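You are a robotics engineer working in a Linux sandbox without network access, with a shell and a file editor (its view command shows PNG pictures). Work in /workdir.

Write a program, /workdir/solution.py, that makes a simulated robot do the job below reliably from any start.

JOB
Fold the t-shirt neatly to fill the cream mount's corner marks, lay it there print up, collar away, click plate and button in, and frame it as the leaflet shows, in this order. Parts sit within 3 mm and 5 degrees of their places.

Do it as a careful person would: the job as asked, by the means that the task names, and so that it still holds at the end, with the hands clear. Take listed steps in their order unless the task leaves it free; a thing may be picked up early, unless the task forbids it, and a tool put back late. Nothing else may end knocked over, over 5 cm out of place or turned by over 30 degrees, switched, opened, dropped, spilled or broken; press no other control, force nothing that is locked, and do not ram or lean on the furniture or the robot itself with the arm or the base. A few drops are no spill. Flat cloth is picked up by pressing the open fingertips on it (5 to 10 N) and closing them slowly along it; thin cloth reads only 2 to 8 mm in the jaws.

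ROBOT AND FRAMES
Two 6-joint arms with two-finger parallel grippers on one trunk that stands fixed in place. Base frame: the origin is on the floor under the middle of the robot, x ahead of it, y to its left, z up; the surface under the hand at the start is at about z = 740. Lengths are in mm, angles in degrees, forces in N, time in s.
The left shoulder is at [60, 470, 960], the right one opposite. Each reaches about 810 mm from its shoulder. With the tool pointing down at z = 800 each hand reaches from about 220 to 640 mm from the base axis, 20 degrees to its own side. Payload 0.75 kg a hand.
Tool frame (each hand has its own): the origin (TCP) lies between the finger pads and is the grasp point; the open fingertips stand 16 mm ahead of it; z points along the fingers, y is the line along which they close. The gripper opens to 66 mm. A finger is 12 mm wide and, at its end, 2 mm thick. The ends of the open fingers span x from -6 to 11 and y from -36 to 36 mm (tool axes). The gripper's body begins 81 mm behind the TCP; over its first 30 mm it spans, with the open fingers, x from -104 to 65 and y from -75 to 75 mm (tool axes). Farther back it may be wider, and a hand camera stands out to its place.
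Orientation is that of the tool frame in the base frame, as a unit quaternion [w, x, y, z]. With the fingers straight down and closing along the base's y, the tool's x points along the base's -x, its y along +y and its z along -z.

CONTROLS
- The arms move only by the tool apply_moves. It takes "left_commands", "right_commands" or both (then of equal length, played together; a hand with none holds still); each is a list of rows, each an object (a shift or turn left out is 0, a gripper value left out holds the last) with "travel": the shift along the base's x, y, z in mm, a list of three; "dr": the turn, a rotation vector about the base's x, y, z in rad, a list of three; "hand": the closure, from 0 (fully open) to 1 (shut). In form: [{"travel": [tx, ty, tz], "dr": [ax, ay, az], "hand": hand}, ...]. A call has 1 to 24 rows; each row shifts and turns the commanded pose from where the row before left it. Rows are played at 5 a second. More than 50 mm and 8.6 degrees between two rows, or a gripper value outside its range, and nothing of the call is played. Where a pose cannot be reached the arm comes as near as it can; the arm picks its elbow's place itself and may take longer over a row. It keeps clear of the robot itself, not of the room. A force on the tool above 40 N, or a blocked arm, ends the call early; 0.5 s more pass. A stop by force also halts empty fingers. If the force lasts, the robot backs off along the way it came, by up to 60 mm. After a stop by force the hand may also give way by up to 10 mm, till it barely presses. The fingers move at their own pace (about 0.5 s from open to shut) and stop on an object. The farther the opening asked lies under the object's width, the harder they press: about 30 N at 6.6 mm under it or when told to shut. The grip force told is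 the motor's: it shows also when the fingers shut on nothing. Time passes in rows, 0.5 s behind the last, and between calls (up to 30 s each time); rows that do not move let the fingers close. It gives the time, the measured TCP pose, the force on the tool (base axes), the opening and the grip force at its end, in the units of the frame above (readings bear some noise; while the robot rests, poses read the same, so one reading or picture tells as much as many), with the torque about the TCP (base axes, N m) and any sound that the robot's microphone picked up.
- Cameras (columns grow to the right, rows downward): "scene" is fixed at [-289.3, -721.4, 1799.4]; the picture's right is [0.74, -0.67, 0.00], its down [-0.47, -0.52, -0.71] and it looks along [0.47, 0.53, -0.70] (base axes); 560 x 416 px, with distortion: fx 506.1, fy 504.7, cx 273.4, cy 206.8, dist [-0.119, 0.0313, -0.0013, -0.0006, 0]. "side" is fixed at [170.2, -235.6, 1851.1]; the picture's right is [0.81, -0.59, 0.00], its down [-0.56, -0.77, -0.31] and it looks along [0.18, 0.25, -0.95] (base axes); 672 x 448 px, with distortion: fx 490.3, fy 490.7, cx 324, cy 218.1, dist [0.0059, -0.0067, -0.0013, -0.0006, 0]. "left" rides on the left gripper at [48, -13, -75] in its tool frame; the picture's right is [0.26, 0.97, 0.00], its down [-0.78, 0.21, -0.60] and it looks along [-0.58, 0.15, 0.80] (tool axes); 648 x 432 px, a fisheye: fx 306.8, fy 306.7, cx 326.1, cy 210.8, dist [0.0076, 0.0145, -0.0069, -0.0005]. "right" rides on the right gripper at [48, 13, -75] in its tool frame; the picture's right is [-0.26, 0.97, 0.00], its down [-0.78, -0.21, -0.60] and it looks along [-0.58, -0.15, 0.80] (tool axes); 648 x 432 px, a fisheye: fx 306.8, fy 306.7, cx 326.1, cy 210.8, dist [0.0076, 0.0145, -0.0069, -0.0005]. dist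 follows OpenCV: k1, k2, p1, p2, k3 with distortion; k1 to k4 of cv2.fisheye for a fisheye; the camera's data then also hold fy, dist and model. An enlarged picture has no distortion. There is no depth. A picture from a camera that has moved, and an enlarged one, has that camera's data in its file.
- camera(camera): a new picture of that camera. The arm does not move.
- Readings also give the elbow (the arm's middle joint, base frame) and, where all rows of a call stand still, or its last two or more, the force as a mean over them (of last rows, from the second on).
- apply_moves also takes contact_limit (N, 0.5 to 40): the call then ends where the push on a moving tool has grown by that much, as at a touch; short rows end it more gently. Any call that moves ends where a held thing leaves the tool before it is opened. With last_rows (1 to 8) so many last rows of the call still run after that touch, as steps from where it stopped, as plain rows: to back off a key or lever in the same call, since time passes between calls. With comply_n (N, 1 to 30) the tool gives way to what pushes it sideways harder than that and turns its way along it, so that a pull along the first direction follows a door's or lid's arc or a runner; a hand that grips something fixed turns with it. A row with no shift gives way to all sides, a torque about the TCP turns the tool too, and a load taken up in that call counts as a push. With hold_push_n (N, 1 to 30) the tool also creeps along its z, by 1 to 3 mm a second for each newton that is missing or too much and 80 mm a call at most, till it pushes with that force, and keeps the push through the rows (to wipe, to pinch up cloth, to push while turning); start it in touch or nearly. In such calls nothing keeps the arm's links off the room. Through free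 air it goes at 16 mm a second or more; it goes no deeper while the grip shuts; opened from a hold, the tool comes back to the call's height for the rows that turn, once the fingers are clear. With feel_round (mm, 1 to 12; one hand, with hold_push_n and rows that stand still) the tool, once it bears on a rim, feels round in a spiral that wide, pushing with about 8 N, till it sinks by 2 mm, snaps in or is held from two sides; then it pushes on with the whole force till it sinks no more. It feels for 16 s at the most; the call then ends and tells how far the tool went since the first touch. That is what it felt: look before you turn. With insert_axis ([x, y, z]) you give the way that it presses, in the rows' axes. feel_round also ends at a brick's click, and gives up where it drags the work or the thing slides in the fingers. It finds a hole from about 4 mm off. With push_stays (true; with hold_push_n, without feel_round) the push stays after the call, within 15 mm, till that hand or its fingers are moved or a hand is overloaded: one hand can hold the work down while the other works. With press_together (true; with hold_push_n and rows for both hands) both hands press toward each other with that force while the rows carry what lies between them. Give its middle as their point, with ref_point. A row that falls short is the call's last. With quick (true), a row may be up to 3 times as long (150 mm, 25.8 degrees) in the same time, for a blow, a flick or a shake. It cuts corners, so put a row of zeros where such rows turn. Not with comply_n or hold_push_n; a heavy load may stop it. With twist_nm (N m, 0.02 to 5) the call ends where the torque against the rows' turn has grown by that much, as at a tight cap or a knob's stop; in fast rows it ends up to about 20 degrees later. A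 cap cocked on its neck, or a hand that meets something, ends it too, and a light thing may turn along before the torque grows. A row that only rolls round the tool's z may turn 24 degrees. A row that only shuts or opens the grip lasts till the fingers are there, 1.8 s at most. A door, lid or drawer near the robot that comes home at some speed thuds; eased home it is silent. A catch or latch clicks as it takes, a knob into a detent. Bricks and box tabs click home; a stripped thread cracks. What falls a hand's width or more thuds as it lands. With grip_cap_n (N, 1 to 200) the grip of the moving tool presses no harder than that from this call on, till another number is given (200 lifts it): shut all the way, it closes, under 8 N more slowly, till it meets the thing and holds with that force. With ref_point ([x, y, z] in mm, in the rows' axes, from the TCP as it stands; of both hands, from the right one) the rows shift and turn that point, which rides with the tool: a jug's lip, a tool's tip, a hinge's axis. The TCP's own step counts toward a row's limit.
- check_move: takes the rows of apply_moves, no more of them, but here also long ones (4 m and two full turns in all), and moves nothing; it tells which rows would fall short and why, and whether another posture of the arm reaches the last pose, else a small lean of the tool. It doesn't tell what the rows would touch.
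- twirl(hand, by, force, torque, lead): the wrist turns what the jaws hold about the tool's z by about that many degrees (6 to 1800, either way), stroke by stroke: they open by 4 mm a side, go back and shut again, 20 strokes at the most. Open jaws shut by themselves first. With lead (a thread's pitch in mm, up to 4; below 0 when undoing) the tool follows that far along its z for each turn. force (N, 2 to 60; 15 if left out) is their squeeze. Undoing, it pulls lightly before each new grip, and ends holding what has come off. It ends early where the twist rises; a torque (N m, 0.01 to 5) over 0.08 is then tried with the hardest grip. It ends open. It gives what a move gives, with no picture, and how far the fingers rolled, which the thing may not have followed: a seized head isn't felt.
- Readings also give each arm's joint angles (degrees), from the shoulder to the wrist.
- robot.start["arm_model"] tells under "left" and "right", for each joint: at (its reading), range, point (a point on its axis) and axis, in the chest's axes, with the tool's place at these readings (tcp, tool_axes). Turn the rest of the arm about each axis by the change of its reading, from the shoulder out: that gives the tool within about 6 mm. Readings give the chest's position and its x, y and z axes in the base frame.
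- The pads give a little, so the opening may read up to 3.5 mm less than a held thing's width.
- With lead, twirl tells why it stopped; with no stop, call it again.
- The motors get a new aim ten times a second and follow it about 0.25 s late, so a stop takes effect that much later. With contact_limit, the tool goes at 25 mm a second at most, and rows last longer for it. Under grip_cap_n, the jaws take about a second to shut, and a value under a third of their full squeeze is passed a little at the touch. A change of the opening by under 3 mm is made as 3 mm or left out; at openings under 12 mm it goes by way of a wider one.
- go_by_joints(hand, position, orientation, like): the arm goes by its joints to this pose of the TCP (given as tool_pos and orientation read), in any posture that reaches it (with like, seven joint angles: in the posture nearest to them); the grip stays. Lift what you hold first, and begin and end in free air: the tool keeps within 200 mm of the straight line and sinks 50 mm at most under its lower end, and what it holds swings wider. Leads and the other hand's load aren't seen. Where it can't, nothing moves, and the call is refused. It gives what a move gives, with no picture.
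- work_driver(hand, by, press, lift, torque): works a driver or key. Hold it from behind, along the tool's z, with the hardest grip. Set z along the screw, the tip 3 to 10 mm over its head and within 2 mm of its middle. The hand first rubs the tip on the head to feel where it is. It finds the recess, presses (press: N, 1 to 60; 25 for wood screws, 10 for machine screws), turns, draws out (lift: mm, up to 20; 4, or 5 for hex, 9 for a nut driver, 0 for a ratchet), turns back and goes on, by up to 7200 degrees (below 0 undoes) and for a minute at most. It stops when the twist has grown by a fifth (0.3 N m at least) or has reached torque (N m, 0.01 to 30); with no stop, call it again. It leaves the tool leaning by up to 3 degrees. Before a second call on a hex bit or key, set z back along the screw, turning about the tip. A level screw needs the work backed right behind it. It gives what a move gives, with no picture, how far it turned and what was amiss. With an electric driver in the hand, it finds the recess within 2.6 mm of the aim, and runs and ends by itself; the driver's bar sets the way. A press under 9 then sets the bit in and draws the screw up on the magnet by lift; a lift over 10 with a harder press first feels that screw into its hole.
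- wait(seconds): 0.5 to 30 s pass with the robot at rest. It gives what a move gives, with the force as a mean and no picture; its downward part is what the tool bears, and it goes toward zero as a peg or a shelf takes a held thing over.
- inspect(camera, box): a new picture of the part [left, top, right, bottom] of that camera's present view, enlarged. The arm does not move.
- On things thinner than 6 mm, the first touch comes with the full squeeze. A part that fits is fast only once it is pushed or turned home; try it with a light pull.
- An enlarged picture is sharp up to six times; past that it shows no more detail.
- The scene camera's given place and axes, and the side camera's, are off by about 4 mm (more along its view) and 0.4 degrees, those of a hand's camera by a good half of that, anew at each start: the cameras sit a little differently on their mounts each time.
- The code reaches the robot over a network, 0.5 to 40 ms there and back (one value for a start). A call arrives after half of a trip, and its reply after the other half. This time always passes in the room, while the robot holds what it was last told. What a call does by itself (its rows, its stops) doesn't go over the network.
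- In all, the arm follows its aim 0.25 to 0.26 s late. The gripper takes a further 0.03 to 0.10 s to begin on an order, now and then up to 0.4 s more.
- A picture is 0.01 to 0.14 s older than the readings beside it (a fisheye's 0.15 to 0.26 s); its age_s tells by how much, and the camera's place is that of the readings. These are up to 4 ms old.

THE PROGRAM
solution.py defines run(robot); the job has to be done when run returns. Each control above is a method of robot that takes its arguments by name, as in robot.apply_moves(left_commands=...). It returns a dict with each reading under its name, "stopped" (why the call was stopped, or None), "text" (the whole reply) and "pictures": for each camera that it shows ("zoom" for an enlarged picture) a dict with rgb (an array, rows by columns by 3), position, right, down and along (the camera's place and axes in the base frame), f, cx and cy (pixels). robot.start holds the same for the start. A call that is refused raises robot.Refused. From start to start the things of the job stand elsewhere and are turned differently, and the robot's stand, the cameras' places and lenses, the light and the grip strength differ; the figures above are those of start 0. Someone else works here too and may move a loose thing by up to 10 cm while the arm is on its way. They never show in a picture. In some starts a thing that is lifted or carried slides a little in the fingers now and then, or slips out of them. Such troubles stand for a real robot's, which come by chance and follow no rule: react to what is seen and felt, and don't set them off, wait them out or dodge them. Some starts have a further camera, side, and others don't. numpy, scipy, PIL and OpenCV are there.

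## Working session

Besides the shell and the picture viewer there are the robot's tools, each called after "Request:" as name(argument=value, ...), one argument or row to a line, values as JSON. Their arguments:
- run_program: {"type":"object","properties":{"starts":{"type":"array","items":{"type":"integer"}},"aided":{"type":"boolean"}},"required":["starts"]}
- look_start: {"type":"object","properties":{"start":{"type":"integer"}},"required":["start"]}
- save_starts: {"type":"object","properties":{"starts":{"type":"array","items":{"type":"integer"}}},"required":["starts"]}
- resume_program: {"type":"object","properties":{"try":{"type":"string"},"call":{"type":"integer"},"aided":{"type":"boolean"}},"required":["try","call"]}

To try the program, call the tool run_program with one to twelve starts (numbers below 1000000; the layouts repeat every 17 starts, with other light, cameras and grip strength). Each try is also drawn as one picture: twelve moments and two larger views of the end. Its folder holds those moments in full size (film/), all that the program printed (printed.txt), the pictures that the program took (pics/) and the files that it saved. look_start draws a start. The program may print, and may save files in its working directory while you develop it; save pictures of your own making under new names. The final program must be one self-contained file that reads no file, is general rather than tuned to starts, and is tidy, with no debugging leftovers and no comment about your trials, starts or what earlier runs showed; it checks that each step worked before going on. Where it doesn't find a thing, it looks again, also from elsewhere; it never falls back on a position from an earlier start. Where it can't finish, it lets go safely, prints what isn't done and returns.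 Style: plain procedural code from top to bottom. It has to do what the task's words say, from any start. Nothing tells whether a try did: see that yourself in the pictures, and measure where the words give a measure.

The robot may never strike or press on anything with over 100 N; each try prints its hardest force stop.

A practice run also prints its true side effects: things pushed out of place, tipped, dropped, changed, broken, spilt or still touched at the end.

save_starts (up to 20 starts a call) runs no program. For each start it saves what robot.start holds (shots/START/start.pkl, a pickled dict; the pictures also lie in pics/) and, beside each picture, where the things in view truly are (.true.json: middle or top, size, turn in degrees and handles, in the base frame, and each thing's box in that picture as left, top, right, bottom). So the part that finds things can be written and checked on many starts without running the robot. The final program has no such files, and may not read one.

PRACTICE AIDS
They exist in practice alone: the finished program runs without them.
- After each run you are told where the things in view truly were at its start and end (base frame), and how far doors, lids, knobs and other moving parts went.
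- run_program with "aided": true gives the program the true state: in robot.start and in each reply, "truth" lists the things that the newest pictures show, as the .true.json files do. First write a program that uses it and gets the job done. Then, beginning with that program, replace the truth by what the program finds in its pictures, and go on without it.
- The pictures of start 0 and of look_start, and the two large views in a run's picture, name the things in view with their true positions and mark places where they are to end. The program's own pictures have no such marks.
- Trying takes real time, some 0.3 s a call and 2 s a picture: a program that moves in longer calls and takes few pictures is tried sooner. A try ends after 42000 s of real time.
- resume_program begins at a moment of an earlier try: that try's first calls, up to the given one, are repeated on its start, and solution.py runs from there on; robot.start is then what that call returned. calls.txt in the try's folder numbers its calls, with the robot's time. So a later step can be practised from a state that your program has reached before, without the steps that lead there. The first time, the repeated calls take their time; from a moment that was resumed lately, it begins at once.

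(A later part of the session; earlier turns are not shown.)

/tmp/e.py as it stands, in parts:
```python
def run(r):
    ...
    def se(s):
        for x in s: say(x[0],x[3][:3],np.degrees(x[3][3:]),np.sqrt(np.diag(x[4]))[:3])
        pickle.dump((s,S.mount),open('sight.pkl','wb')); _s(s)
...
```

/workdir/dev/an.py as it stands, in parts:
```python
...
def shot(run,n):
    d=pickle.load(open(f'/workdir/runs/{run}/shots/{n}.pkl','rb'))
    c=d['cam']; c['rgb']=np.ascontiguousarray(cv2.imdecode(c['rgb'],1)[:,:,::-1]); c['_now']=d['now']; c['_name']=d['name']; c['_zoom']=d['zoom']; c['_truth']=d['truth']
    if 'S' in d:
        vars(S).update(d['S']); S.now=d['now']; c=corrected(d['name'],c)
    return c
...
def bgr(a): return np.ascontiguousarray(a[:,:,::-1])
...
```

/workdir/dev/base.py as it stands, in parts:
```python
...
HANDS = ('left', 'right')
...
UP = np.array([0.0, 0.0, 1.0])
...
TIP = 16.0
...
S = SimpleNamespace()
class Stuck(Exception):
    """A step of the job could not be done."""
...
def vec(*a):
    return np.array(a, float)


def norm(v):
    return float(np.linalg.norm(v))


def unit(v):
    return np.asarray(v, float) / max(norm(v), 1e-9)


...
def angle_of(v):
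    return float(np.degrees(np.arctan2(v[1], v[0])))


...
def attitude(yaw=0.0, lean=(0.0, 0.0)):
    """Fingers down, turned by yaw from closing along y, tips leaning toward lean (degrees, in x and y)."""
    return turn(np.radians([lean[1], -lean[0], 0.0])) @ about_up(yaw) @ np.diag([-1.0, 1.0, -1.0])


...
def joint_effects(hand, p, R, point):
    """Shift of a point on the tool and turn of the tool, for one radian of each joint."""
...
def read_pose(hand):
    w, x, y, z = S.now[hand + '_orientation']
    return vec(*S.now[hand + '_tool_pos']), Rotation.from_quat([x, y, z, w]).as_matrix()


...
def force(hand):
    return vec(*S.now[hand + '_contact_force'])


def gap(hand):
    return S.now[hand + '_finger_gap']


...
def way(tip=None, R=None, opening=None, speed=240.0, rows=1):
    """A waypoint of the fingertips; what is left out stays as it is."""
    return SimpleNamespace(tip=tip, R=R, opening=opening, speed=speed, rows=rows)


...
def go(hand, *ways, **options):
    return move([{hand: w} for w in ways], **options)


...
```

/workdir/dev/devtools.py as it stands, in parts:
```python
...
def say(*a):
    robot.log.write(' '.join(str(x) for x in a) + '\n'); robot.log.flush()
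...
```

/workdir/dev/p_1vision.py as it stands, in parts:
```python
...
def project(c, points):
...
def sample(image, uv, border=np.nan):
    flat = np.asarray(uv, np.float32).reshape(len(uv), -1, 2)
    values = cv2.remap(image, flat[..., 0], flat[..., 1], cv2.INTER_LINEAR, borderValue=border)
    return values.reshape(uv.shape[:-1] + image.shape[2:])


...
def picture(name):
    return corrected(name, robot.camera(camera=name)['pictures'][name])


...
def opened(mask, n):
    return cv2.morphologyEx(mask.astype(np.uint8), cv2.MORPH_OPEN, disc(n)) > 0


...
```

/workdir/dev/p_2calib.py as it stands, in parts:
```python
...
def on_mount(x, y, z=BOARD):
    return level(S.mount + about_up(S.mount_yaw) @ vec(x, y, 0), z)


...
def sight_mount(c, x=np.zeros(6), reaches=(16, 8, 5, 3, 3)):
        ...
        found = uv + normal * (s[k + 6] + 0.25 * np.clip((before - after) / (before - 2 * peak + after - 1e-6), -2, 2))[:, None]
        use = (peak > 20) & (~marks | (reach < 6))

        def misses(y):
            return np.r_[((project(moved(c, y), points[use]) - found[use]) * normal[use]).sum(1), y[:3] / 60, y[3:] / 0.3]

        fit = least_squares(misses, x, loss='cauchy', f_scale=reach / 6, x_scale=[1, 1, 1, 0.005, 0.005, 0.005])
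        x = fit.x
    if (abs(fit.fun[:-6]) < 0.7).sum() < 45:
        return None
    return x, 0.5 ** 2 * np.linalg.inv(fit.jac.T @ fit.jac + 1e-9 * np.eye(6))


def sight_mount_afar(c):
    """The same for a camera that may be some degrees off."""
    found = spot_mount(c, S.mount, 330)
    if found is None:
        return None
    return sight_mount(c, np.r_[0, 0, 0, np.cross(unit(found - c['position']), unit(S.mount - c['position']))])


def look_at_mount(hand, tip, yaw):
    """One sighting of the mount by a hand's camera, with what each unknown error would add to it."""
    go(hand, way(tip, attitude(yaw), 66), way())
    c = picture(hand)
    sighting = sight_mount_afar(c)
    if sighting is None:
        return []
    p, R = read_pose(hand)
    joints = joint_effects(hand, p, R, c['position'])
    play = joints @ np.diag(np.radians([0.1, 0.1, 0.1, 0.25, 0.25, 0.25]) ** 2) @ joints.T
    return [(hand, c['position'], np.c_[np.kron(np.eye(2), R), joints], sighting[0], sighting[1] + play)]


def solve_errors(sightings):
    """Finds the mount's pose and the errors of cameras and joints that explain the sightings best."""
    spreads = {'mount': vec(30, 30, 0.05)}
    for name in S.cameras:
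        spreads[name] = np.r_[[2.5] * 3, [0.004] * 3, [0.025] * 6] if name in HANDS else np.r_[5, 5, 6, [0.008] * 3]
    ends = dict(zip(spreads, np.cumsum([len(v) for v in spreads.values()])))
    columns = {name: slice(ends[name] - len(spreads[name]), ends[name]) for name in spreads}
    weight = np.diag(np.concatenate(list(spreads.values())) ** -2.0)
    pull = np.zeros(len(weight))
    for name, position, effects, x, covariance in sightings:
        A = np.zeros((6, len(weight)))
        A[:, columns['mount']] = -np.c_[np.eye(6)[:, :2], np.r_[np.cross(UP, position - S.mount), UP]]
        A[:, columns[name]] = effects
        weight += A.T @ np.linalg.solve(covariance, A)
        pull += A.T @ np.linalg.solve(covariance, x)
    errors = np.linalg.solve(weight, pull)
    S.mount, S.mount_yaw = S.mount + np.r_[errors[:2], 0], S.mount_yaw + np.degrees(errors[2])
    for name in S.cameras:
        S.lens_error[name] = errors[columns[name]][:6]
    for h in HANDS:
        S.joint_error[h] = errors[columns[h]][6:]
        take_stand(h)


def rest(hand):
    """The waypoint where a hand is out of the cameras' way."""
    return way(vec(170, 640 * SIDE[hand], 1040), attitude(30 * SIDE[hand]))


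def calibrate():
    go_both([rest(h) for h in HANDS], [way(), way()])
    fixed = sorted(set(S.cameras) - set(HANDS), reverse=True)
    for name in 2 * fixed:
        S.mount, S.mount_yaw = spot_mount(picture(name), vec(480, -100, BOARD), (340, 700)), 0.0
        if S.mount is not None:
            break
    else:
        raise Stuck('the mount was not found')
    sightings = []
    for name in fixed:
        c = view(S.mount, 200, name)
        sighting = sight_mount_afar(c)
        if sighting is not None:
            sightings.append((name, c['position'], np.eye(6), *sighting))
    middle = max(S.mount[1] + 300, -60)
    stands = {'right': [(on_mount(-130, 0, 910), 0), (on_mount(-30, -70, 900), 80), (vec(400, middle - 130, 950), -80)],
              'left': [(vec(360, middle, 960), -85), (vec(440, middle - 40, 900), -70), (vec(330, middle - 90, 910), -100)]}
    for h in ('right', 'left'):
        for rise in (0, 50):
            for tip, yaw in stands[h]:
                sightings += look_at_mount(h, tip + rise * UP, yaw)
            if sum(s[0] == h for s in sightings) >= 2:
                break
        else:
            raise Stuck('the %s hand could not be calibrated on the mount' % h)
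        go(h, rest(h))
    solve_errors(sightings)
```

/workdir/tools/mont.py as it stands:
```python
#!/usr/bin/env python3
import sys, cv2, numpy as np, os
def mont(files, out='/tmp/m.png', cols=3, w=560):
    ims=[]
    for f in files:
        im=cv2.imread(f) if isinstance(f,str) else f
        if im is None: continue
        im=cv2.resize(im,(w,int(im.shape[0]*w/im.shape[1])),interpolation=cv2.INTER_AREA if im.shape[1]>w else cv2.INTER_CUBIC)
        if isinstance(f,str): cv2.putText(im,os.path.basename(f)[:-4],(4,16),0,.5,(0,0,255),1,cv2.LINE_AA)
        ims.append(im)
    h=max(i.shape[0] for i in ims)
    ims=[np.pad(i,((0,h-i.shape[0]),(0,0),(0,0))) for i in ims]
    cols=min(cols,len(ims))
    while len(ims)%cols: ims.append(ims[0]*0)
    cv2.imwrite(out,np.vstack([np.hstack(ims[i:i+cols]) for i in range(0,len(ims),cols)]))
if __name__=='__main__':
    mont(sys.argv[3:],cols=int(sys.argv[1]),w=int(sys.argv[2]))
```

View /tmp/m.png

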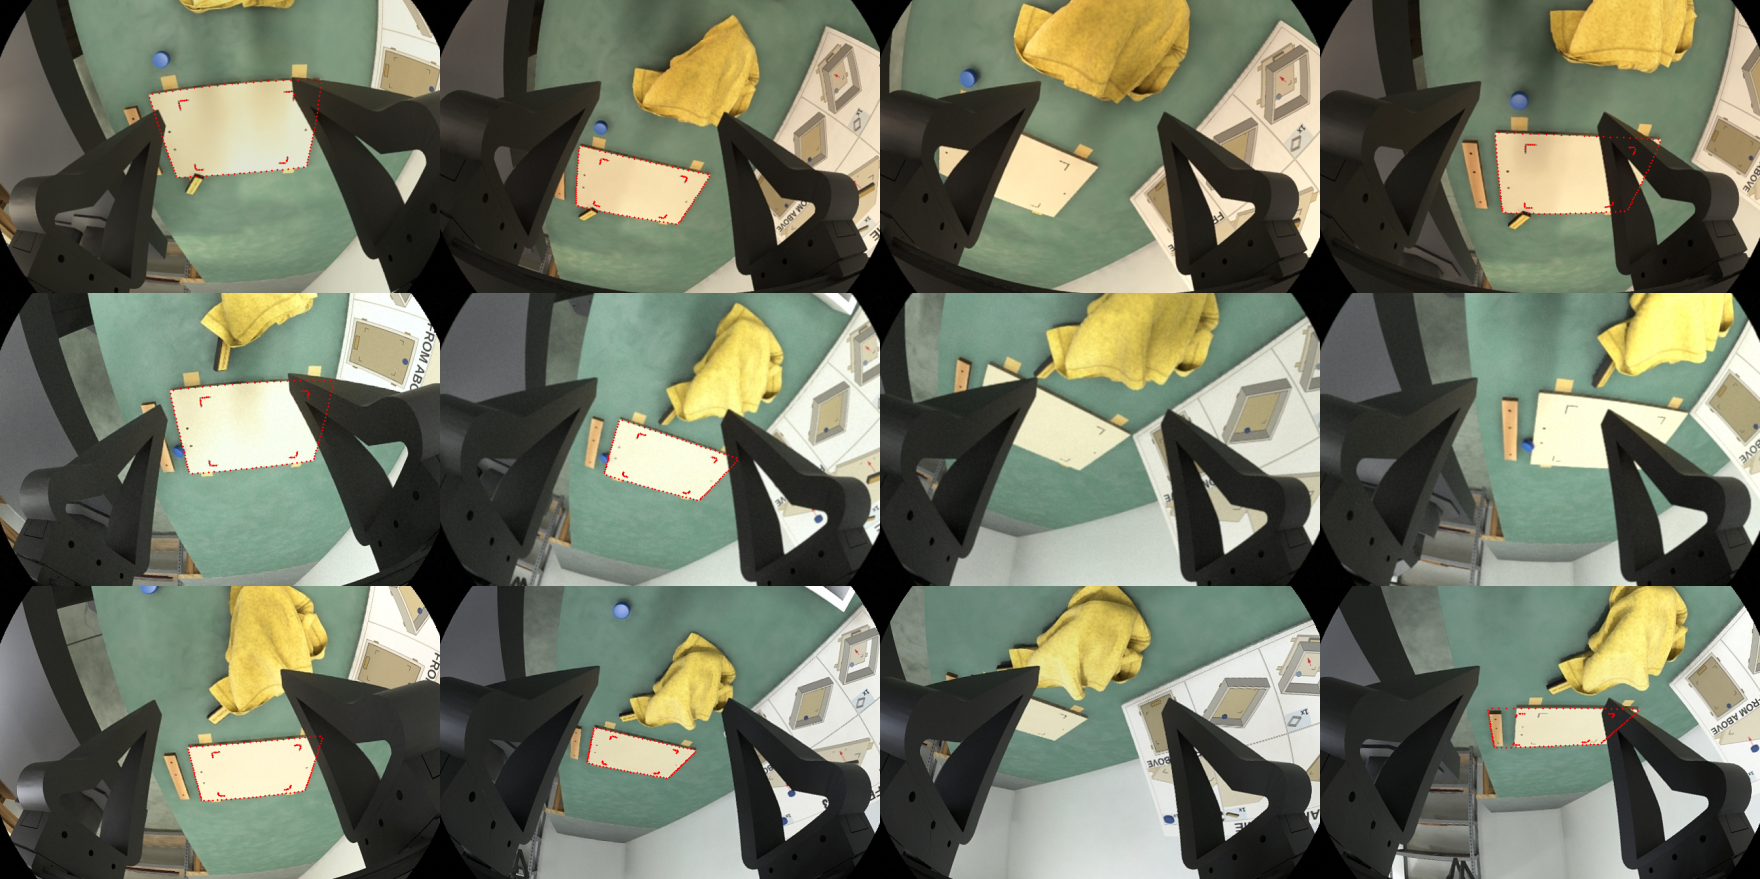

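```bash
cd /workdir; cat > /tmp/t.py <<'E'
exec(open('/workdir/dev/an.py').read())
def corner(c,p,R,s,g,X=(6,1,16)):
    P=p+R@vec(X[0],s*(g/2+X[1]),X[2]); uv=project(c,P)
    d=unit(project(c,P+R@vec(1,0,1))-uv)
    off=np.stack(np.meshgrid(*2*[np.arange(-24,24,.25)]),-1)
    sh=sample(c['rgb'][...,1].astype(np.float32),uv+off,0); lo,hi=np.percentile(sh,(8,50))
    m=opened(sh<(lo+hi)/2,5); k=(off@d)[m]; return uv+off[m][k>k.max()-.5].mean(0),hi-lo
Q={h:[] for h in HANDS}; ims=[]
for d in sorted(glob.glob('shots/*')):
    st=pickle.load(open(d+'/start.pkl','rb')); S.now=st
    for h in HANDS:
        c=st['pictures'][h]; p,R=read_pose(h); row=[]
        for s in (1,-1):
            u,con=corner(c,p,R,s,gap(h))
            o=least_squares(lambda x:project(c,p+R@vec(*x,16))-u,[6,34*s]).x; row+=[o[0],abs(o[1])-gap(h)/2,con]
            if len(ims)<24:
                im=cv2.resize(bgr(c['rgb'])[int(u[1])-20:int(u[1])+30,int(u[0])-25:int(u[0])+25],None,fx=4,fy=4); cv2.circle(im,(int((u[0]%1+25.5)*4),int((u[1]%1+20.5)*4)),2,(0,0,255),-1); ims.append(im)
        Q[h].append(row)
for h in HANDS: q=np.array(Q[h]); ok=(q[:,2]>35)&(q[:,5]>35); q=q[ok]; print(h,ok.sum(),np.median(q,0),q.mean(0),q.std(0))
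mont(ims,cols=12,w=130)
E
python3 /tmp/t.py
```

```text
left 31 [  8.6   0.7  86.5   8.9   0.3 102.6] [  8.8   0.3  83.3  10.3   0.7 108.7] [ 2.   1.5 15.1  2.9  3.7 31.1]
right 33 [  9.5   0.5  88.4   8.7   0.8 179.3] [ 10.2   1.   92.6   9.4   0.9 158.2] [ 2.6  2.9 25.6  3.   1.9 40.3]
```

View /tmp/m.png

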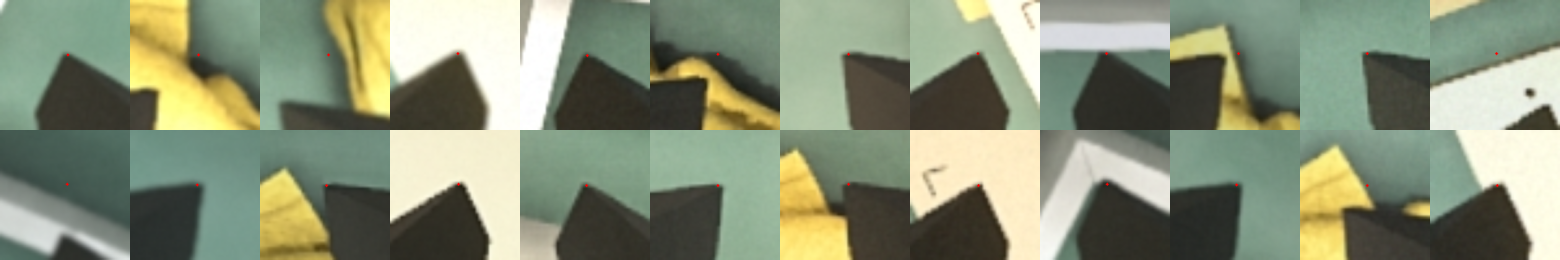

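```bash
cd /workdir; python3 - <<'E'
s=open('dev/p_2calib.py').read()
a=s.index('def look_at_mount'); b=s.index('def solve_errors')
s=s[:a]+'''def sight_fingers(hand, pictures):
    """Shift of a hand's camera in tool axes, judged by where the open fingers' corners show; or None."""
    c, (p, R) = pictures[-1], read_pose(hand)
    shade = np.max([each['rgb'][..., 1] for each in pictures], 0).astype(np.float32)
    corners = p + vec([8.7, gap(hand) / 2 + 0.6, TIP], [8.7, -gap(hand) / 2 - 0.6, TIP]) @ R.T
    window = np.stack(np.meshgrid(*2 * [np.arange(-26, 26, 0.25)]), -1)
    found = []
    for corner in corners:
        uv = project(c, corner)
        ahead = window @ unit(project(c, corner + R @ vec(1, 0, 1)) - uv)
        patch = sample(shade, uv + window, 0)
        dark = opened(patch < (np.percentile(patch, 5) + np.percentile(patch[ahead > 5], 15)) / 2, 5)
        if not dark.any():
            return None
        found.append(uv + window[dark & (ahead > ahead[dark].max() - 0.5)].mean(0))
    fit = least_squares(lambda x: np.r_[(project(c, corners - R @ x) - found).ravel(), x / 10], np.zeros(3))
    return fit.x if abs(fit.fun).max() < 1.5 and norm(fit.x) < 9 else None


def sightings_by(hand, stands):
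    """Sightings of the mount by a hand's camera, each with what the unknown errors would add to it."""
    sightings, pictures = [], []
    for tip in stands:
        if len(sightings) == 3:
            break
        go(hand, way(tip, attitude(angle_of(S.mount - tip)), 66), way())
        c, (p, R) = picture(hand), read_pose(hand)
        pictures.append(c)
        sighting = sight_mount_afar(c)
        if sighting is not None:
            joints = joint_effects(hand, p, R, c['position'])
            slack = joints @ np.diag(np.radians([0.1, 0.1, 0.1, 0.2, 0.2, 0.2]) ** 2) @ joints.T
            sightings.append((hand, c['position'], np.c_[np.kron(np.eye(2), R), joints], sighting[0], sighting[1] + slack))
    if len(sightings) < 2:
        raise Stuck('the %s hand could not be calibrated on the mount' % hand)
    shift = sight_fingers(hand, pictures)
    if shift is not None:
        sightings.append((hand, None, np.eye(12)[:3], shift, 0.7 ** 2 * np.eye(3)))
    return sightings


'''+s[b:]
s=s.replace('''        A = np.zeros((6, len(weight)))
        A[:, columns['mount']] = -np.c_[np.eye(6)[:, :2], np.r_[np.cross(UP, position - S.mount), UP]]
''','''        A = np.zeros((len(x), len(weight)))
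        if position is not None:
            A[:, columns['mount']] = -np.c_[np.eye(6)[:, :2], np.r_[np.cross(UP, position - S.mount), UP]]
''').replace("[0.025] * 6","[0.03] * 6")
s=s.replace("    if (abs(fit.fun[:-6]) < 0.7).sum() < 45:","    good = abs(fit.fun[:-6]) < 0.7\n    if good.sum() < 60 or marks[use][good].sum() < 6:")
a=s.index("    middle = max(S.mount[1]")
s=s[:a]+'''    y = max(S.mount[1] + 300, -60)
    stands = {'right': [on_mount(-150, 0, 920), on_mount(-20, -110, 930), vec(420, y - 100, 960)],
              'left': [vec(370, y, 990), vec(470, y + 10, 930), vec(330, y - 60, 920)]}
    for h in ('right', 'left'):
        sightings += sightings_by(h, stands[h] + [tip + 70 * UP for tip in stands[h]])
        go(h, rest(h))
    solve_errors(sightings)
'''
open('dev/p_2calib.py','w').write(s)
e=open('/tmp/e.py').read()
e=e.replace("for x in s: say(x[0],x[3][:3],np.degrees(x[3][3:]),np.sqrt(np.diag(x[4]))[:3])","say([x[0][0]+str(len(x[3])) for x in s],[x[3] for x in s if len(x[3])==3])")
open('/tmp/e.py','w').write(e)
E
tools/b < /tmp/e.py
```

```text
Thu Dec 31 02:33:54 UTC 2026
```

Request:
run_program(
  starts=[221,222,223,224,225,226,227,228,229,230,233,235],
  aided=true,
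)

```text
start 221: the program ran to its end; ended at 54 s after 49 calls; force stops 0; side effects: none; picture: runs/030_start221/film.png
truly, at the start (base frame, mm): yellow baby t-shirt middle [451.0, 34.0, 763.0], its own corners (two of the hem, then the upper outer ends) [[493.0, -27.0, 775.0], [345.0, 8.0, 742.0], [461.0, 130.0, 741.0], [516.0, -16.0, 767.0]], the middle of its top edge [504.0, -27.0, 742.0], 25% lying open; open box frame middle [418.0, 362.0, 764.0], turned -8.0 degrees; keepsake plate middle [308.0, -364.0, 749.0], turned -121.0 degrees; keepsake button middle [310.0, -100.0, 748.0], turned 101.0 degrees; peg holder middle [233.0, -253.0, 744.0], turned -90.0 degrees
truly, at the end (base frame, mm): yellow baby t-shirt middle [451.0, 34.0, 763.0], its own corners (two of the hem, then the upper outer ends) [[493.0, -27.0, 775.0], [345.0, 8.0, 742.0], [461.0, 130.0, 741.0], [516.0, -16.0, 767.0]], the middle of its top edge [504.0, -27.0, 742.0], 25% lying open; open box frame middle [418.0, 362.0, 764.0], turned -8.0 degrees; keepsake plate middle [308.0, -364.0, 749.0], turned -121.0 degrees; keepsake button middle [310.0, -100.0, 748.0], turned 101.0 degrees

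start 222: the program ran to its end; ended at 56 s after 49 calls; force stops 0; side effects: none; picture: runs/030_start222/film.png
truly, at the start (base frame, mm): yellow baby t-shirt middle [513.0, 73.0, 763.0], its own corners (two of the hem, then the upper outer ends) [[569.0, 24.0, 775.0], [417.0, 22.0, 742.0], [499.0, 168.0, 741.0], [588.0, 41.0, 767.0]], the middle of its top edge [579.0, 28.0, 742.0], 25% lying open; open box frame middle [546.0, 376.0, 764.0], turned -80.0 degrees; keepsake plate middle [593.0, -114.0, 748.0], turned -100.0 degrees; keepsake button middle [363.0, -365.0, 748.0], turned 170.0 degrees; peg holder middle [333.0, -253.0, 744.0], turned -90.0 degrees
truly, at the end (base frame, mm): yellow baby t-shirt middle [513.0, 73.0, 763.0], its own corners (two of the hem, then the upper outer ends) [[569.0, 24.0, 775.0], [417.0, 22.0, 742.0], [499.0, 168.0, 741.0], [588.0, 41.0, 767.0]], the middle of its top edge [579.0, 28.0, 742.0], 25% lying open; open box frame middle [546.0, 376.0, 764.0], turned -80.0 degrees; keepsake plate middle [593.0, -114.0, 748.0], turned -100.0 degrees; keepsake button middle [363.0, -365.0, 748.0], turned 170.0 degrees

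start 223: the program ran to its end; ended at 53 s after 49 calls; force stops 0; side effects: none; picture: runs/030_start223/film.png
truly, at the start (base frame, mm): yellow baby t-shirt middle [536.0, 28.0, 763.0], its own corners (two of the hem, then the upper outer ends) [[577.0, -33.0, 775.0], [430.0, 4.0, 742.0], [546.0, 125.0, 741.0], [601.0, -21.0, 767.0]], the middle of its top edge [589.0, -32.0, 742.0], 25% lying open; open box frame middle [466.0, 253.0, 764.0], turned -93.0 degrees; keepsake plate middle [317.0, -222.0, 748.0], turned 51.0 degrees; keepsake button middle [371.0, -127.0, 748.0], turned -29.0 degrees; peg holder middle [333.0, -353.0, 744.0], turned -90.0 degrees
truly, at the end (base frame, mm): yellow baby t-shirt middle [536.0, 28.0, 763.0], its own corners (two of the hem, then the upper outer ends) [[577.0, -33.0, 775.0], [430.0, 4.0, 742.0], [546.0, 125.0, 741.0], [601.0, -21.0, 767.0]], the middle of its top edge [589.0, -32.0, 742.0], 25% lying open; open box frame middle [466.0, 253.0, 764.0], turned -93.0 degrees; keepsake plate middle [317.0, -222.0, 748.0], turned 51.0 degrees; keepsake button middle [371.0, -127.0, 748.0], turned -29.0 degrees

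start 224: the program ran to its end; ended at 56 s after 49 calls; force stops 0; side effects: none; picture: runs/030_start224/film.png
truly, at the start (base frame, mm): yellow baby t-shirt middle [463.0, 123.0, 763.0], its own corners (two of the hem, then the upper outer ends) [[519.0, 74.0, 775.0], [367.0, 72.0, 742.0], [449.0, 218.0, 741.0], [538.0, 91.0, 767.0]], the middle of its top edge [529.0, 78.0, 742.0], 25% lying open; open box frame middle [541.0, 405.0, 764.0], turned -4.0 degrees; keepsake plate middle [396.0, -79.0, 749.0], turned 90.0 degrees; keepsake button middle [275.0, -337.0, 748.0], turned -88.0 degrees; peg holder middle [283.0, -203.0, 744.0], turned -90.0 degrees
truly, at the end (base frame, mm): yellow baby t-shirt middle [463.0, 123.0, 763.0], its own corners (two of the hem, then the upper outer ends) [[519.0, 74.0, 775.0], [367.0, 72.0, 742.0], [449.0, 218.0, 741.0], [538.0, 91.0, 767.0]], the middle of its top edge [529.0, 78.0, 742.0], 25% lying open; open box frame middle [541.0, 405.0, 764.0], turned -4.0 degrees; keepsake plate middle [396.0, -79.0, 749.0], turned 90.0 degrees; keepsake button middle [275.0, -337.0, 748.0], turned -88.0 degrees

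start 225: the program ran to its end; ended at 58 s after 53 calls; force stops 0; side effects: none; picture: runs/030_start225/film.png
truly, at the start (base frame, mm): yellow baby t-shirt middle [513.0, -127.0, 763.0], its own corners (two of the hem, then the upper outer ends) [[569.0, -176.0, 775.0], [417.0, -178.0, 742.0], [499.0, -32.0, 741.0], [588.0, -159.0, 767.0]], the middle of its top edge [579.0, -172.0, 742.0], 25% lying open; open box frame middle [529.0, 120.0, 764.0], turned 92.0 degrees; keepsake plate middle [473.0, -260.0, 748.0], turned -100.0 degrees; keepsake button middle [317.0, -188.0, 748.0], turned -140.0 degrees; peg holder middle [333.0, -453.0, 744.0], turned -90.0 degrees
truly, at the end (base frame, mm): yellow baby t-shirt middle [513.0, -127.0, 763.0], its own corners (two of the hem, then the upper outer ends) [[569.0, -176.0, 775.0], [417.0, -178.0, 742.0], [499.0, -32.0, 741.0], [588.0, -159.0, 767.0]], the middle of its top edge [579.0, -172.0, 742.0], 25% lying open; open box frame middle [529.0, 120.0, 764.0], turned 92.0 degrees; keepsake plate middle [473.0, -260.0, 748.0], turned -100.0 degrees; keepsake button middle [317.0, -188.0, 748.0], turned -140.0 degrees; peg holder middle [333.0, -453.0, 744.0], turned -90.0 degrees

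start 226: the program ran to its end; ended at 54 s after 49 calls; force stops 0; side effects: none; picture: runs/030_start226/film.png
truly, at the start (base frame, mm): yellow baby t-shirt middle [470.0, -33.0, 763.0], its own corners (two of the hem, then the upper outer ends) [[535.0, -68.0, 774.0], [391.0, -110.0, 752.0], [435.0, 62.0, 741.0], [553.0, -45.0, 767.0]], the middle of its top edge [545.0, -64.0, 742.0], 26% lying open; open box frame middle [450.0, 294.0, 764.0], turned 5.0 degrees; keepsake plate middle [409.0, -146.0, 747.0], turned -103.0 degrees; keepsake button middle [318.0, -327.0, 748.0], turned 86.0 degrees; peg holder middle [283.0, -303.0, 744.0], turned -90.0 degrees; leaflet middle [706.0, 1.0, 873.0], turned -92.0 degrees
truly, at the end (base frame, mm): yellow baby t-shirt middle [470.0, -33.0, 763.0], its own corners (two of the hem, then the upper outer ends) [[535.0, -68.0, 774.0], [391.0, -110.0, 752.0], [435.0, 62.0, 741.0], [553.0, -45.0, 767.0]], the middle of its top edge [545.0, -64.0, 742.0], 26% lying open; open box frame middle [450.0, 294.0, 764.0], turned 5.0 degrees; keepsake plate middle [409.0, -146.0, 747.0], turned -103.0 degrees; keepsake button middle [318.0, -327.0, 748.0], turned 86.0 degrees

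start 227: the program ran to its end; ended at 55 s after 48 calls; force stops 0; side effects: none; picture: runs/030_start227/film.png
truly, at the start (base frame, mm): yellow baby t-shirt middle [481.0, -27.0, 763.0], its own corners (two of the hem, then the upper outer ends) [[542.0, -68.0, 775.0], [392.0, -89.0, 742.0], [454.0, 67.0, 741.0], [559.0, -48.0, 767.0]], the middle of its top edge [552.0, -63.0, 742.0], 25% lying open; open box frame middle [407.0, 307.0, 764.0], turned 6.0 degrees; keepsake plate middle [336.0, -92.0, 748.0], turned -62.0 degrees; keepsake button middle [340.0, -168.0, 748.0], turned 50.0 degrees; peg holder middle [283.0, -303.0, 744.0], turned -90.0 degrees; leaflet middle [706.0, -6.0, 873.0], turned -88.0 degrees
truly, at the end (base frame, mm): yellow baby t-shirt middle [481.0, -27.0, 763.0], its own corners (two of the hem, then the upper outer ends) [[542.0, -68.0, 775.0], [392.0, -89.0, 742.0], [454.0, 67.0, 741.0], [559.0, -48.0, 767.0]], the middle of its top edge [552.0, -63.0, 742.0], 25% lying open; open box frame middle [407.0, 307.0, 764.0], turned 6.0 degrees; keepsake plate middle [336.0, -92.0, 748.0], turned -62.0 degrees; keepsake button middle [340.0, -168.0, 748.0], turned 50.0 degrees

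start 228: the program ran to its end; ended at 53 s after 48 calls; force stops 0; side effects: none; picture: runs/030_start228/film.png
truly, at the start (base frame, mm): yellow baby t-shirt middle [507.0, -26.0, 763.0], its own corners (two of the hem, then the upper outer ends) [[551.0, -85.0, 775.0], [403.0, -55.0, 742.0], [513.0, 71.0, 741.0], [574.0, -73.0, 767.0]], the middle of its top edge [562.0, -85.0, 742.0], 25% lying open; open box frame middle [484.0, 310.0, 764.0], turned -67.0 degrees; keepsake plate middle [329.0, -140.0, 748.0], turned -120.0 degrees; keepsake button middle [292.0, -430.0, 748.0], turned 155.0 degrees; peg holder middle [283.0, -303.0, 744.0], turned -90.0 degrees
truly, at the end (base frame, mm): yellow baby t-shirt middle [507.0, -26.0, 763.0], its own corners (two of the hem, then the upper outer ends) [[551.0, -85.0, 775.0], [403.0, -55.0, 742.0], [513.0, 71.0, 741.0], [574.0, -73.0, 767.0]], the middle of its top edge [562.0, -85.0, 742.0], 25% lying open; open box frame middle [484.0, 310.0, 764.0], turned -67.0 degrees; keepsake plate middle [329.0, -140.0, 748.0], turned -120.0 degrees; keepsake button middle [292.0, -430.0, 748.0], turned 155.0 degrees

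start 229: the program ran to its end; ended at 56 s after 51 calls; force stops 0; side effects: none; picture: runs/030_start229/film.png
truly, at the start (base frame, mm): yellow baby t-shirt middle [471.0, -216.0, 763.0], its own corners (two of the hem, then the upper outer ends) [[535.0, -253.0, 774.0], [386.0, -289.0, 745.0], [438.0, -122.0, 741.0], [553.0, -231.0, 767.0]], the middle of its top edge [545.0, -250.0, 742.0], 26% lying open; open box frame middle [428.0, 134.0, 764.0], turned 101.0 degrees; keepsake plate middle [401.0, -323.0, 748.0], turned 39.0 degrees; keepsake button middle [318.0, -117.0, 748.0], turned 48.0 degrees; peg holder middle [283.0, -503.0, 744.0], turned -90.0 degrees; leaflet middle [739.0, -115.0, 873.0], turned -96.0 degrees
truly, at the end (base frame, mm): yellow baby t-shirt middle [471.0, -216.0, 763.0], its own corners (two of the hem, then the upper outer ends) [[535.0, -253.0, 774.0], [386.0, -289.0, 745.0], [438.0, -122.0, 741.0], [553.0, -231.0, 767.0]], the middle of its top edge [545.0, -250.0, 742.0], 26% lying open; open box frame middle [428.0, 134.0, 764.0], turned 101.0 degrees; keepsake plate middle [401.0, -323.0, 748.0], turned 39.0 degrees; keepsake button middle [318.0, -117.0, 748.0], turned 48.0 degrees; peg holder middle [283.0, -503.0, 744.0], turned -90.0 degrees

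start 230: the program ran to its end; ended at 57 s after 51 calls; force stops 0; side effects: none; picture: runs/030_start230/film.png
truly, at the start (base frame, mm): yellow baby t-shirt middle [558.0, 34.0, 763.0], its own corners (two of the hem, then the upper outer ends) [[622.0, -2.0, 775.0], [474.0, -34.0, 742.0], [525.0, 126.0, 741.0], [638.0, 18.0, 767.0]], the middle of its top edge [632.0, 3.0, 742.0], 25% lying open; open box frame middle [482.0, 337.0, 764.0], turned 70.0 degrees; keepsake plate middle [387.0, -53.0, 748.0], turned -170.0 degrees; keepsake button middle [286.0, -380.0, 748.0], turned -54.0 degrees; peg holder middle [333.0, -252.0, 744.0], turned -90.0 degrees
truly, at the end (base frame, mm): yellow baby t-shirt middle [558.0, 34.0, 763.0], its own corners (two of the hem, then the upper outer ends) [[622.0, -2.0, 775.0], [474.0, -34.0, 742.0], [525.0, 126.0, 741.0], [638.0, 18.0, 767.0]], the middle of its top edge [632.0, 3.0, 742.0], 25% lying open; open box frame middle [482.0, 337.0, 764.0], turned 70.0 degrees; keepsake plate middle [387.0, -53.0, 748.0], turned -170.0 degrees; keepsake button middle [286.0, -380.0, 748.0], turned -54.0 degrees; leaflet middle [830.0, 14.0, 873.0], turned -89.0 degrees

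start 233: the program ran to its end; ended at 56 s after 51 calls; force stops 0; side effects: none; picture: runs/030_start233/film.png
truly, at the start (base frame, mm): yellow baby t-shirt middle [463.0, 123.0, 763.0], its own corners (two of the hem, then the upper outer ends) [[519.0, 74.0, 775.0], [367.0, 72.0, 742.0], [449.0, 218.0, 741.0], [538.0, 91.0, 767.0]], the middle of its top edge [529.0, 78.0, 742.0], 25% lying open; open box frame middle [491.0, 405.0, 764.0], turned 97.0 degrees; keepsake plate middle [543.0, -59.0, 748.0], turned 2.0 degrees; keepsake button middle [302.0, -327.0, 748.0], turned -3.0 degrees; peg holder middle [283.0, -203.0, 744.0], turned -90.0 degrees
truly, at the end (base frame, mm): yellow baby t-shirt middle [463.0, 123.0, 763.0], its own corners (two of the hem, then the upper outer ends) [[519.0, 74.0, 775.0], [367.0, 72.0, 742.0], [449.0, 218.0, 741.0], [538.0, 91.0, 767.0]], the middle of its top edge [529.0, 78.0, 742.0], 25% lying open; open box frame middle [491.0, 405.0, 764.0], turned 97.0 degrees; keepsake plate middle [543.0, -59.0, 748.0], turned 2.0 degrees; keepsake button middle [302.0, -327.0, 748.0], turned -3.0 degrees

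start 235: the program ran to its end; ended at 54 s after 49 calls; force stops 0; side effects: none; picture: runs/030_start235/film.png
truly, at the start (base frame, mm): yellow baby t-shirt middle [555.0, -116.0, 763.0], its own corners (two of the hem, then the upper outer ends) [[609.0, -166.0, 775.0], [458.0, -164.0, 742.0], [543.0, -19.0, 741.0], [629.0, -149.0, 767.0]], the middle of its top edge [620.0, -163.0, 742.0], 25% lying open; open box frame middle [553.0, 200.0, 764.0], turned -2.0 degrees; keepsake plate middle [393.0, -148.0, 748.0], turned 61.0 degrees; keepsake button middle [359.0, -270.0, 748.0], turned 39.0 degrees; peg holder middle [383.0, -403.0, 744.0], turned -90.0 degrees
truly, at the end (base frame, mm): yellow baby t-shirt middle [555.0, -116.0, 763.0], its own corners (two of the hem, then the upper outer ends) [[609.0, -166.0, 775.0], [458.0, -164.0, 742.0], [543.0, -19.0, 741.0], [629.0, -149.0, 767.0]], the middle of its top edge [620.0, -163.0, 742.0], 25% lying open; open box frame middle [553.0, 200.0, 764.0], turned -2.0 degrees; keepsake plate middle [393.0, -148.0, 748.0], turned 61.0 degrees; keepsake button middle [359.0, -270.0, 748.0], turned 39.0 degrees
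```

```bash
cd /workdir; W=250 tools/l 30 '*' '^#'
```

```text
== 030_start221
[s6, r6, r6, r6, r3, l6, l6, l6, l3] [([-0.8, 0.5, 3.9]), ([-1.5, 1.2, 3.6])]
CAL [-1.1 1.1 0. ] -0.13 [-1.9 0.7 -0.7 4.3 -0.8 1.2] [-0.2 0.1 -0.2 0.6 0.4 1.5] [0. 0. 0.] [-1.1 0.3 3.5] [-1.4 1.1 3.4] [-0.2 2.5 -3.6]
== 030_start222
[s6, s6, r6, r6, r6, l6, l6, l6, l3] [([ 1.4, -0.4, -2.2])]
CAL [ 1.9 -1.2 0. ] -0.01 [-0.7 -0.1 -0.1 0.8 -1.8 0.4] [ 0.3 -0.4 -0.1 -0.9 -0.7 2.7] [ 0.5 -4.1 0.9] [ 5.3 1.7 -2.3] [ 1.2 -0.5 -2. ] [-0.6 -1.4 3. ]
== 030_start223
[s6, s6, r6, r6, r6, r3, l6, l6, l6, l3] [([ 0.9, -1.5, -0.3]), ([-2.4, -0.2, 3.4])]
CAL [2.1 3.7 0. ] 0.3 [ 0.8 -0.1 -0.3 -0.6 1.3 2.5] [ 2.5 0. -0.3 -4.7 -1.3 -1.2] [ 5. -3.1 3.2] [ 1.2 -0.7 -0.5] [-2.6 -0.4 3. ] [2. 1.8 1.7]
== 030_start224
[s6, s6, r6, r6, r6, r3, l6, l6, l6, l3] [([-0. , 0.3, 0.4]), ([-1.3, -0.7, -0.1])]
CAL [-1. 3. 0.] 0.05 [ 0.7 -0.2 0.2 -1.1 0.9 -0.2] [-0.8 -0.1 -0.1 2.3 0.6 1.9] [ 0.6 -0.2 4.9] [0.1 0. 0.3] [-1.3 -0.7 -0.1] [-0.1 4.5 3.8]
== 030_start225
[s6, s6, r6, r6, r6, r3, l6, l6, l3] [([-2.2, -0.4, 4.4]), ([-0.9, -1.7, 2.9])]
CAL [5.7 4.7 0. ] 0.27 [ 0.3 0.4 -0.9 -0.3 0.2 -3.6] [ 0.1 -0.1 -0. 1.1 -1.9 -0.2] [-0.7 3.8 -1.9] [-2.3 -0.1 4. ] [-1. -1.5 2.7] [1.8 3.1 3.9]
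== 030_start226
[s6, s6, r6, r6, r6, r3, l6, l6, l6, l3] [([-1.1, -0.9, 2.4]), ([-4.3, -0.4, 2. ])]
CAL [ 8.1 -0.9 0. ] 0.33 [ 1. -2.9 3.8 -4.5 -4.7 -1.1] [ 0.7 -0.1 0.1 -2.1 -2.5 0. ] [ 5. -6.9 -7.7] [-1.3 -1. 2.1] [-3.6 -0.1 1.8] [ 6.8 -1.5 -0.3]
== 030_start227
[s6, s6, r6, r6, r6, r3, l6, l6, l6, l3] [([ 1.6, 0.5, -1.5]), ([-1.6, 2. , 3.7])]
CAL [4.1 5. 0. ] 0.26 [ 1.5 -0.8 0.7 -2.5 1.4 -1.9] [ 0.7 -0.3 0.3 0.1 -2.3 -1.6] [ 3.4 -1.7 2.7] [ 2.1 0.7 -1.7] [-1.7 2.1 3.5] [0.5 7.3 0.4]
== 030_start228
[s6, s6, r6, r6, r6, r3, l6, l6, l6, l3] [([ 1.3, -0.7, -1.2]), ([ 2.6, -2.5, -2.3])]
CAL [-1.2 -5.9 0. ] -0.53 [-0.3 -0.4 -0.4 -1.7 -2.4 -0.1] [-0.1 0.5 -0.7 -1.9 1.7 -2.7] [ 6.9 -7.3 0.6] [ 0.3 -1. -1.2] [ 2.8 -2.9 -2.2] [ 2. -2.4 0.3]
== 030_start229
[s6, s6, r6, r6, r6, r3, l6, l6, l6, l3] [([-3.6, 1.6, 1. ]), ([0. , 3.1, 4.4])]
CAL [ 7. -0.5 0. ] -0.01 [-0.2 0.3 -0.7 -0.3 -2.4 -2. ] [ 0.1 0. -0.2 -1. -1.8 0.5] [ 0.6 -3.9 -2.3] [-3.2 1.2 0.6] [0.1 2.9 4.1] [4.9 1.4 3. ]
== 030_start230
[s6, s6, r6, r6, r6, r3, l6, l6, l6, l3] [([ 0.5, 2.1, -1.4]), ([-0. , 2.2, 2.7])]
CAL [ 1.4 -0.8 0. ] -0.02 [ 0.5 0. -0.5 -2.4 -1. 1.7] [ 0.5 0.2 -0.3 -1.3 -0.2 -2. ] [-0.8 8.3 3.5] [ 0.2 1.9 -1.3] [-0.2 2. 2.5] [5.3 0.4 0.6]
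== 030_start233
[s6, s6, r6, r6, r6, r3, l6, l6, l6, l3] [([ 3. , -0.6, -1.3]), ([-0.4, -1. , 1.3])]
CAL [3.2 2.5 0. ] -0.24 [ 0. -0.4 1. -0.4 -2.4 0.4] [-0.5 -0.2 -0.1 1.7 -1. -4.4] [ 6. 1.5 -3.6] [ 2.5 -0.5 -1.2] [-0.5 -1.3 1.2] [ 1.4 4.4 -0.2]
== 030_start235
[s6, s6, r6, r6, r6, r3, l6, l6, l6, l3] [([-2.3, 0.1, 1.1]), ([2.3, 0.7, 0.2])]
CAL [ 3. -2.2 0. ] 0.14 [ 0.9 -0.5 0.7 -3.3 -1.9 5.1] [ 0.4 -0.6 0.8 -1.6 -1.9 -0.8] [ 5.1 -5.3 -2.9] [-2. -0.2 0.9] [2.3 0.7 0.2] [ 2.8 0.1 -0.7]
```

```bash
cd /workdir; cat > /tmp/t.py <<'E'
exec(open('/workdir/dev/an.py').read())
S.mount=vec(510,-247.6,749); S.mount_yaw=0; out=[]; FS={}
for s in [1,18,52,86,103,120,137,154,171,188]:
    run=f'008_start{s}'; ps=[shot(run,n) for n in (27,29,31)]; S.now=ps[-1]['_now']; FS[s]=sight_fingers('right',ps)
    for n in list(range(21,58,2)):
        c=shot(run,n); S.now=c['_now']; p,R=read_pose('right'); r=sight_mount_afar(c)
        if r is not None: out.append((s,n,p,R,c['position'],r[0],r[1],force('right')))
pickle.dump((out,FS),open('/tmp/pnp2.pkl','wb')); print(len(out),FS)
E
python3 /tmp/t.py; cat > /tmp/t2.py <<'E'
exec(open('/workdir/dev/an.py').read())
out,FS=pickle.load(open('/tmp/pnp2.pkl','rb')); out=[o for o in out if FS[o[0]] is not None]
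def solve(extra):
    A=[];b=[];B=[]
    for s,n,p,R,cp,x,C,F in out:
        J=joint_effects('right',p,R,cp)*np.pi/180; x=x-np.r_[R@FS[s],0,0,0]; ex=[]
        if 't' in extra: ex+=[np.r_[R,np.zeros((3,3))]]
        if 'r' in extra: ex+=[np.array([np.r_[np.cross(a,cp-p),a] for a in R.T[:2]]).T*np.pi/180]
        if 'm' in extra: ex+=[np.eye(6)[:,:3]]
        if 'b' in extra: ex+=[np.array([np.r_[np.cross(a,cp-p),a] for a in np.eye(3)]).T*np.pi/180]
        W=np.r_[1,1,1,[57.3*4]*3]; A.append(W[:,None]*np.hstack([J]+ex)); b.append(W*x)
    A=np.vstack(A); b=np.concatenate(b); P=.1*np.eye(A.shape[1])
    o=least_squares(lambda z:np.r_[A@z-b,P@z],np.zeros(A.shape[1]),jac=lambda z:np.r_[A,P],loss='soft_l1'); r=(A@o.x-b).reshape(-1,6)/[1,1,1,4,4,4]
    print(extra,o.x.round(2).tolist(),'rms',np.sqrt((r**2).mean(0)).round(2).tolist()); return r
for e in ['','m','t','r','b','tm','trm','tbm']: r=solve(e)
ns=np.array([o[1] for o in out])
for n in sorted(set(ns)):
    o=[o for o in out if o[1]==n]; x=np.array([np.r_[k[5][:3]-k[3]@FS[k[0]]+np.cross(k[5][3:],k[2]-k[4]),np.degrees(k[5][3:])] for k in o])
    print(n,len(o),o[0][2].round(),'dTCP,rot',x.mean(0).round(1).tolist(),'res',r[ns==n].mean(0).round(1).tolist())
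E
python3 /tmp/t2.py
```

```text
150 {1: array([1.2, 0.8, 0.3]), 18: array([ 4.2, -0. , -4.3]), 52: array([-0.8, -0.4, -2. ]), 86: array([-0.2, -0.1,  0.1]), 103: array([ 0.7, -1.5, -1.9]), 120: array([ 2. , -0.4, -1.3]), 137: array([-2.8, -0.4,  4.3]), 154: array([-1.8, -1.4, -1.3]), 171: array([-2. , -2.5,  0.9]), 188: array([-0.2,  3.2, -0.8])}
 [0.57, -0.39, 0.56, -0.9, -1.22, 3.33] rms [0.76, 0.99, 0.61, 0.2, 0.19, 0.17]
m [-0.02, 0.37, -0.35, -0.93, -1.07, 2.75, -5.44, 2.61, 1.72] rms [0.69, 0.59, 0.54, 0.22, 0.17, 0.17]
t [0.52, -0.33, 0.69, -0.9, -1.41, 3.25, 0.09, 0.8, -1.11] rms [0.74, 0.81, 0.58, 0.2, 0.19, 0.17]
r [0.53, -0.36, 0.5, -0.81, -1.14, 3.26, 0.11, -0.12] rms [0.77, 0.91, 0.6, 0.19, 0.19, 0.17]
b [0.45, -0.26, 0.35, -0.59, -0.93, 2.84, -0.17, -0.33, -0.26] rms [0.73, 0.9, 0.63, 0.22, 0.17, 0.18]
tm [0.17, 0.31, -0.3, -0.92, -1.06, 2.92, 0.03, 0.47, -2.0, -4.54, 1.13, -0.5] rms [0.6, 0.58, 0.53, 0.21, 0.17, 0.17]
trm [0.21, 0.31, -0.33, -0.86, -0.99, 2.95, -0.09, 0.43, -2.19, 0.06, -0.1, -4.29, 0.75, -0.79] rms [0.59, 0.58, 0.53, 0.19, 0.17, 0.17]
tbm [0.32, 0.26, -0.41, -0.78, -1.22, 2.8, 0.07, 0.55, -1.99, -4.82, -0.9, -1.35, -0.26, 0.22, -0.21] rms [0.58, 0.56, 0.55, 0.21, 0.16, 0.17]
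21 10 [ 463. -256.  965.] dTCP,rot [-0.1, 2.0, 0.6, -0.3, -1.3, -2.5] res [0.7, 0.4, -0.1, -0.0, -0.1, -0.0]
23 10 [ 466. -254.  901.] dTCP,rot [0.5, 2.5, 1.0, -0.3, -1.2, -2.4] res [-0.1, 0.0, -0.5, 0.0, -0.1, 0.0]
25 10 [ 465. -255.  850.] dTCP,rot [0.5, 2.5, 1.1, -0.2, -1.3, -2.3] res [0.0, 0.1, -0.6, -0.0, -0.0, 0.0]
27 10 [ 384. -257.  813.] dTCP,rot [1.0, 3.7, 0.7, -0.0, -1.2, -2.1] res [-0.6, -0.4, -0.3, 0.0, -0.0, -0.0]
29 10 [ 382. -259.  910.] dTCP,rot [1.1, 2.9, 0.3, -0.1, -1.4, -2.3] res [-0.3, 0.0, 0.4, -0.1, 0.1, -0.0]
31 10 [ 386. -256.  824.] dTCP,rot [-0.1, 3.0, 1.0, -0.0, -1.2, -2.2] res [0.4, 0.2, -0.5, 0.0, -0.0, 0.0]
33 10 [ 458. -257.  896.] dTCP,rot [0.3, 2.6, 0.3, -0.3, -1.2, -2.5] res [-0.1, -0.4, 0.1, 0.0, -0.1, 0.1]
35 10 [ 490. -284.  896.] dTCP,rot [-0.1, 1.2, -0.1, -0.2, -1.3, -2.6] res [0.4, 0.6, 0.6, -0.3, -0.0, 0.1]
37 10 [ 493. -230.  894.] dTCP,rot [1.1, 2.4, 0.1, -0.5, -1.3, -2.4] res [-0.3, -0.4, 0.5, 0.2, -0.1, -0.1]
39 10 [ 492. -252.  889.] dTCP,rot [0.6, 2.5, 0.3, -0.3, -1.4, -2.5] res [-0.0, -0.1, 0.0, -0.0, 0.0, 0.1]
45 10 [ 489. -261.  893.] dTCP,rot [0.5, 0.0, -0.6, -0.9, -0.2, -2.6] res [-0.1, -0.4, 0.3, 0.0, 0.1, -0.0]
49 10 [ 440. -255.  888.] dTCP,rot [1.4, 1.1, -1.5, -1.7, -1.5, -2.4] res [-0.3, 0.1, -0.1, 0.3, 0.2, -0.0]
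53 10 [ 525. -257.  886.] dTCP,rot [-0.1, 1.9, 0.2, -0.6, -1.4, -2.6] res [0.7, -0.6, -0.1, 0.1, 0.0, 0.2]
55 10 [ 495. -257.  888.] dTCP,rot [0.1, 1.3, 0.1, -0.2, -1.4, -2.4] res [-0.0, 0.7, 0.3, -0.3, 0.0, -0.1]
57 10 [ 465. -257.  889.] dTCP,rot [0.7, 2.5, 0.6, -0.3, -1.3, -2.3] res [-0.1, 0.1, -0.2, 0.0, -0.0, -0.1]
```

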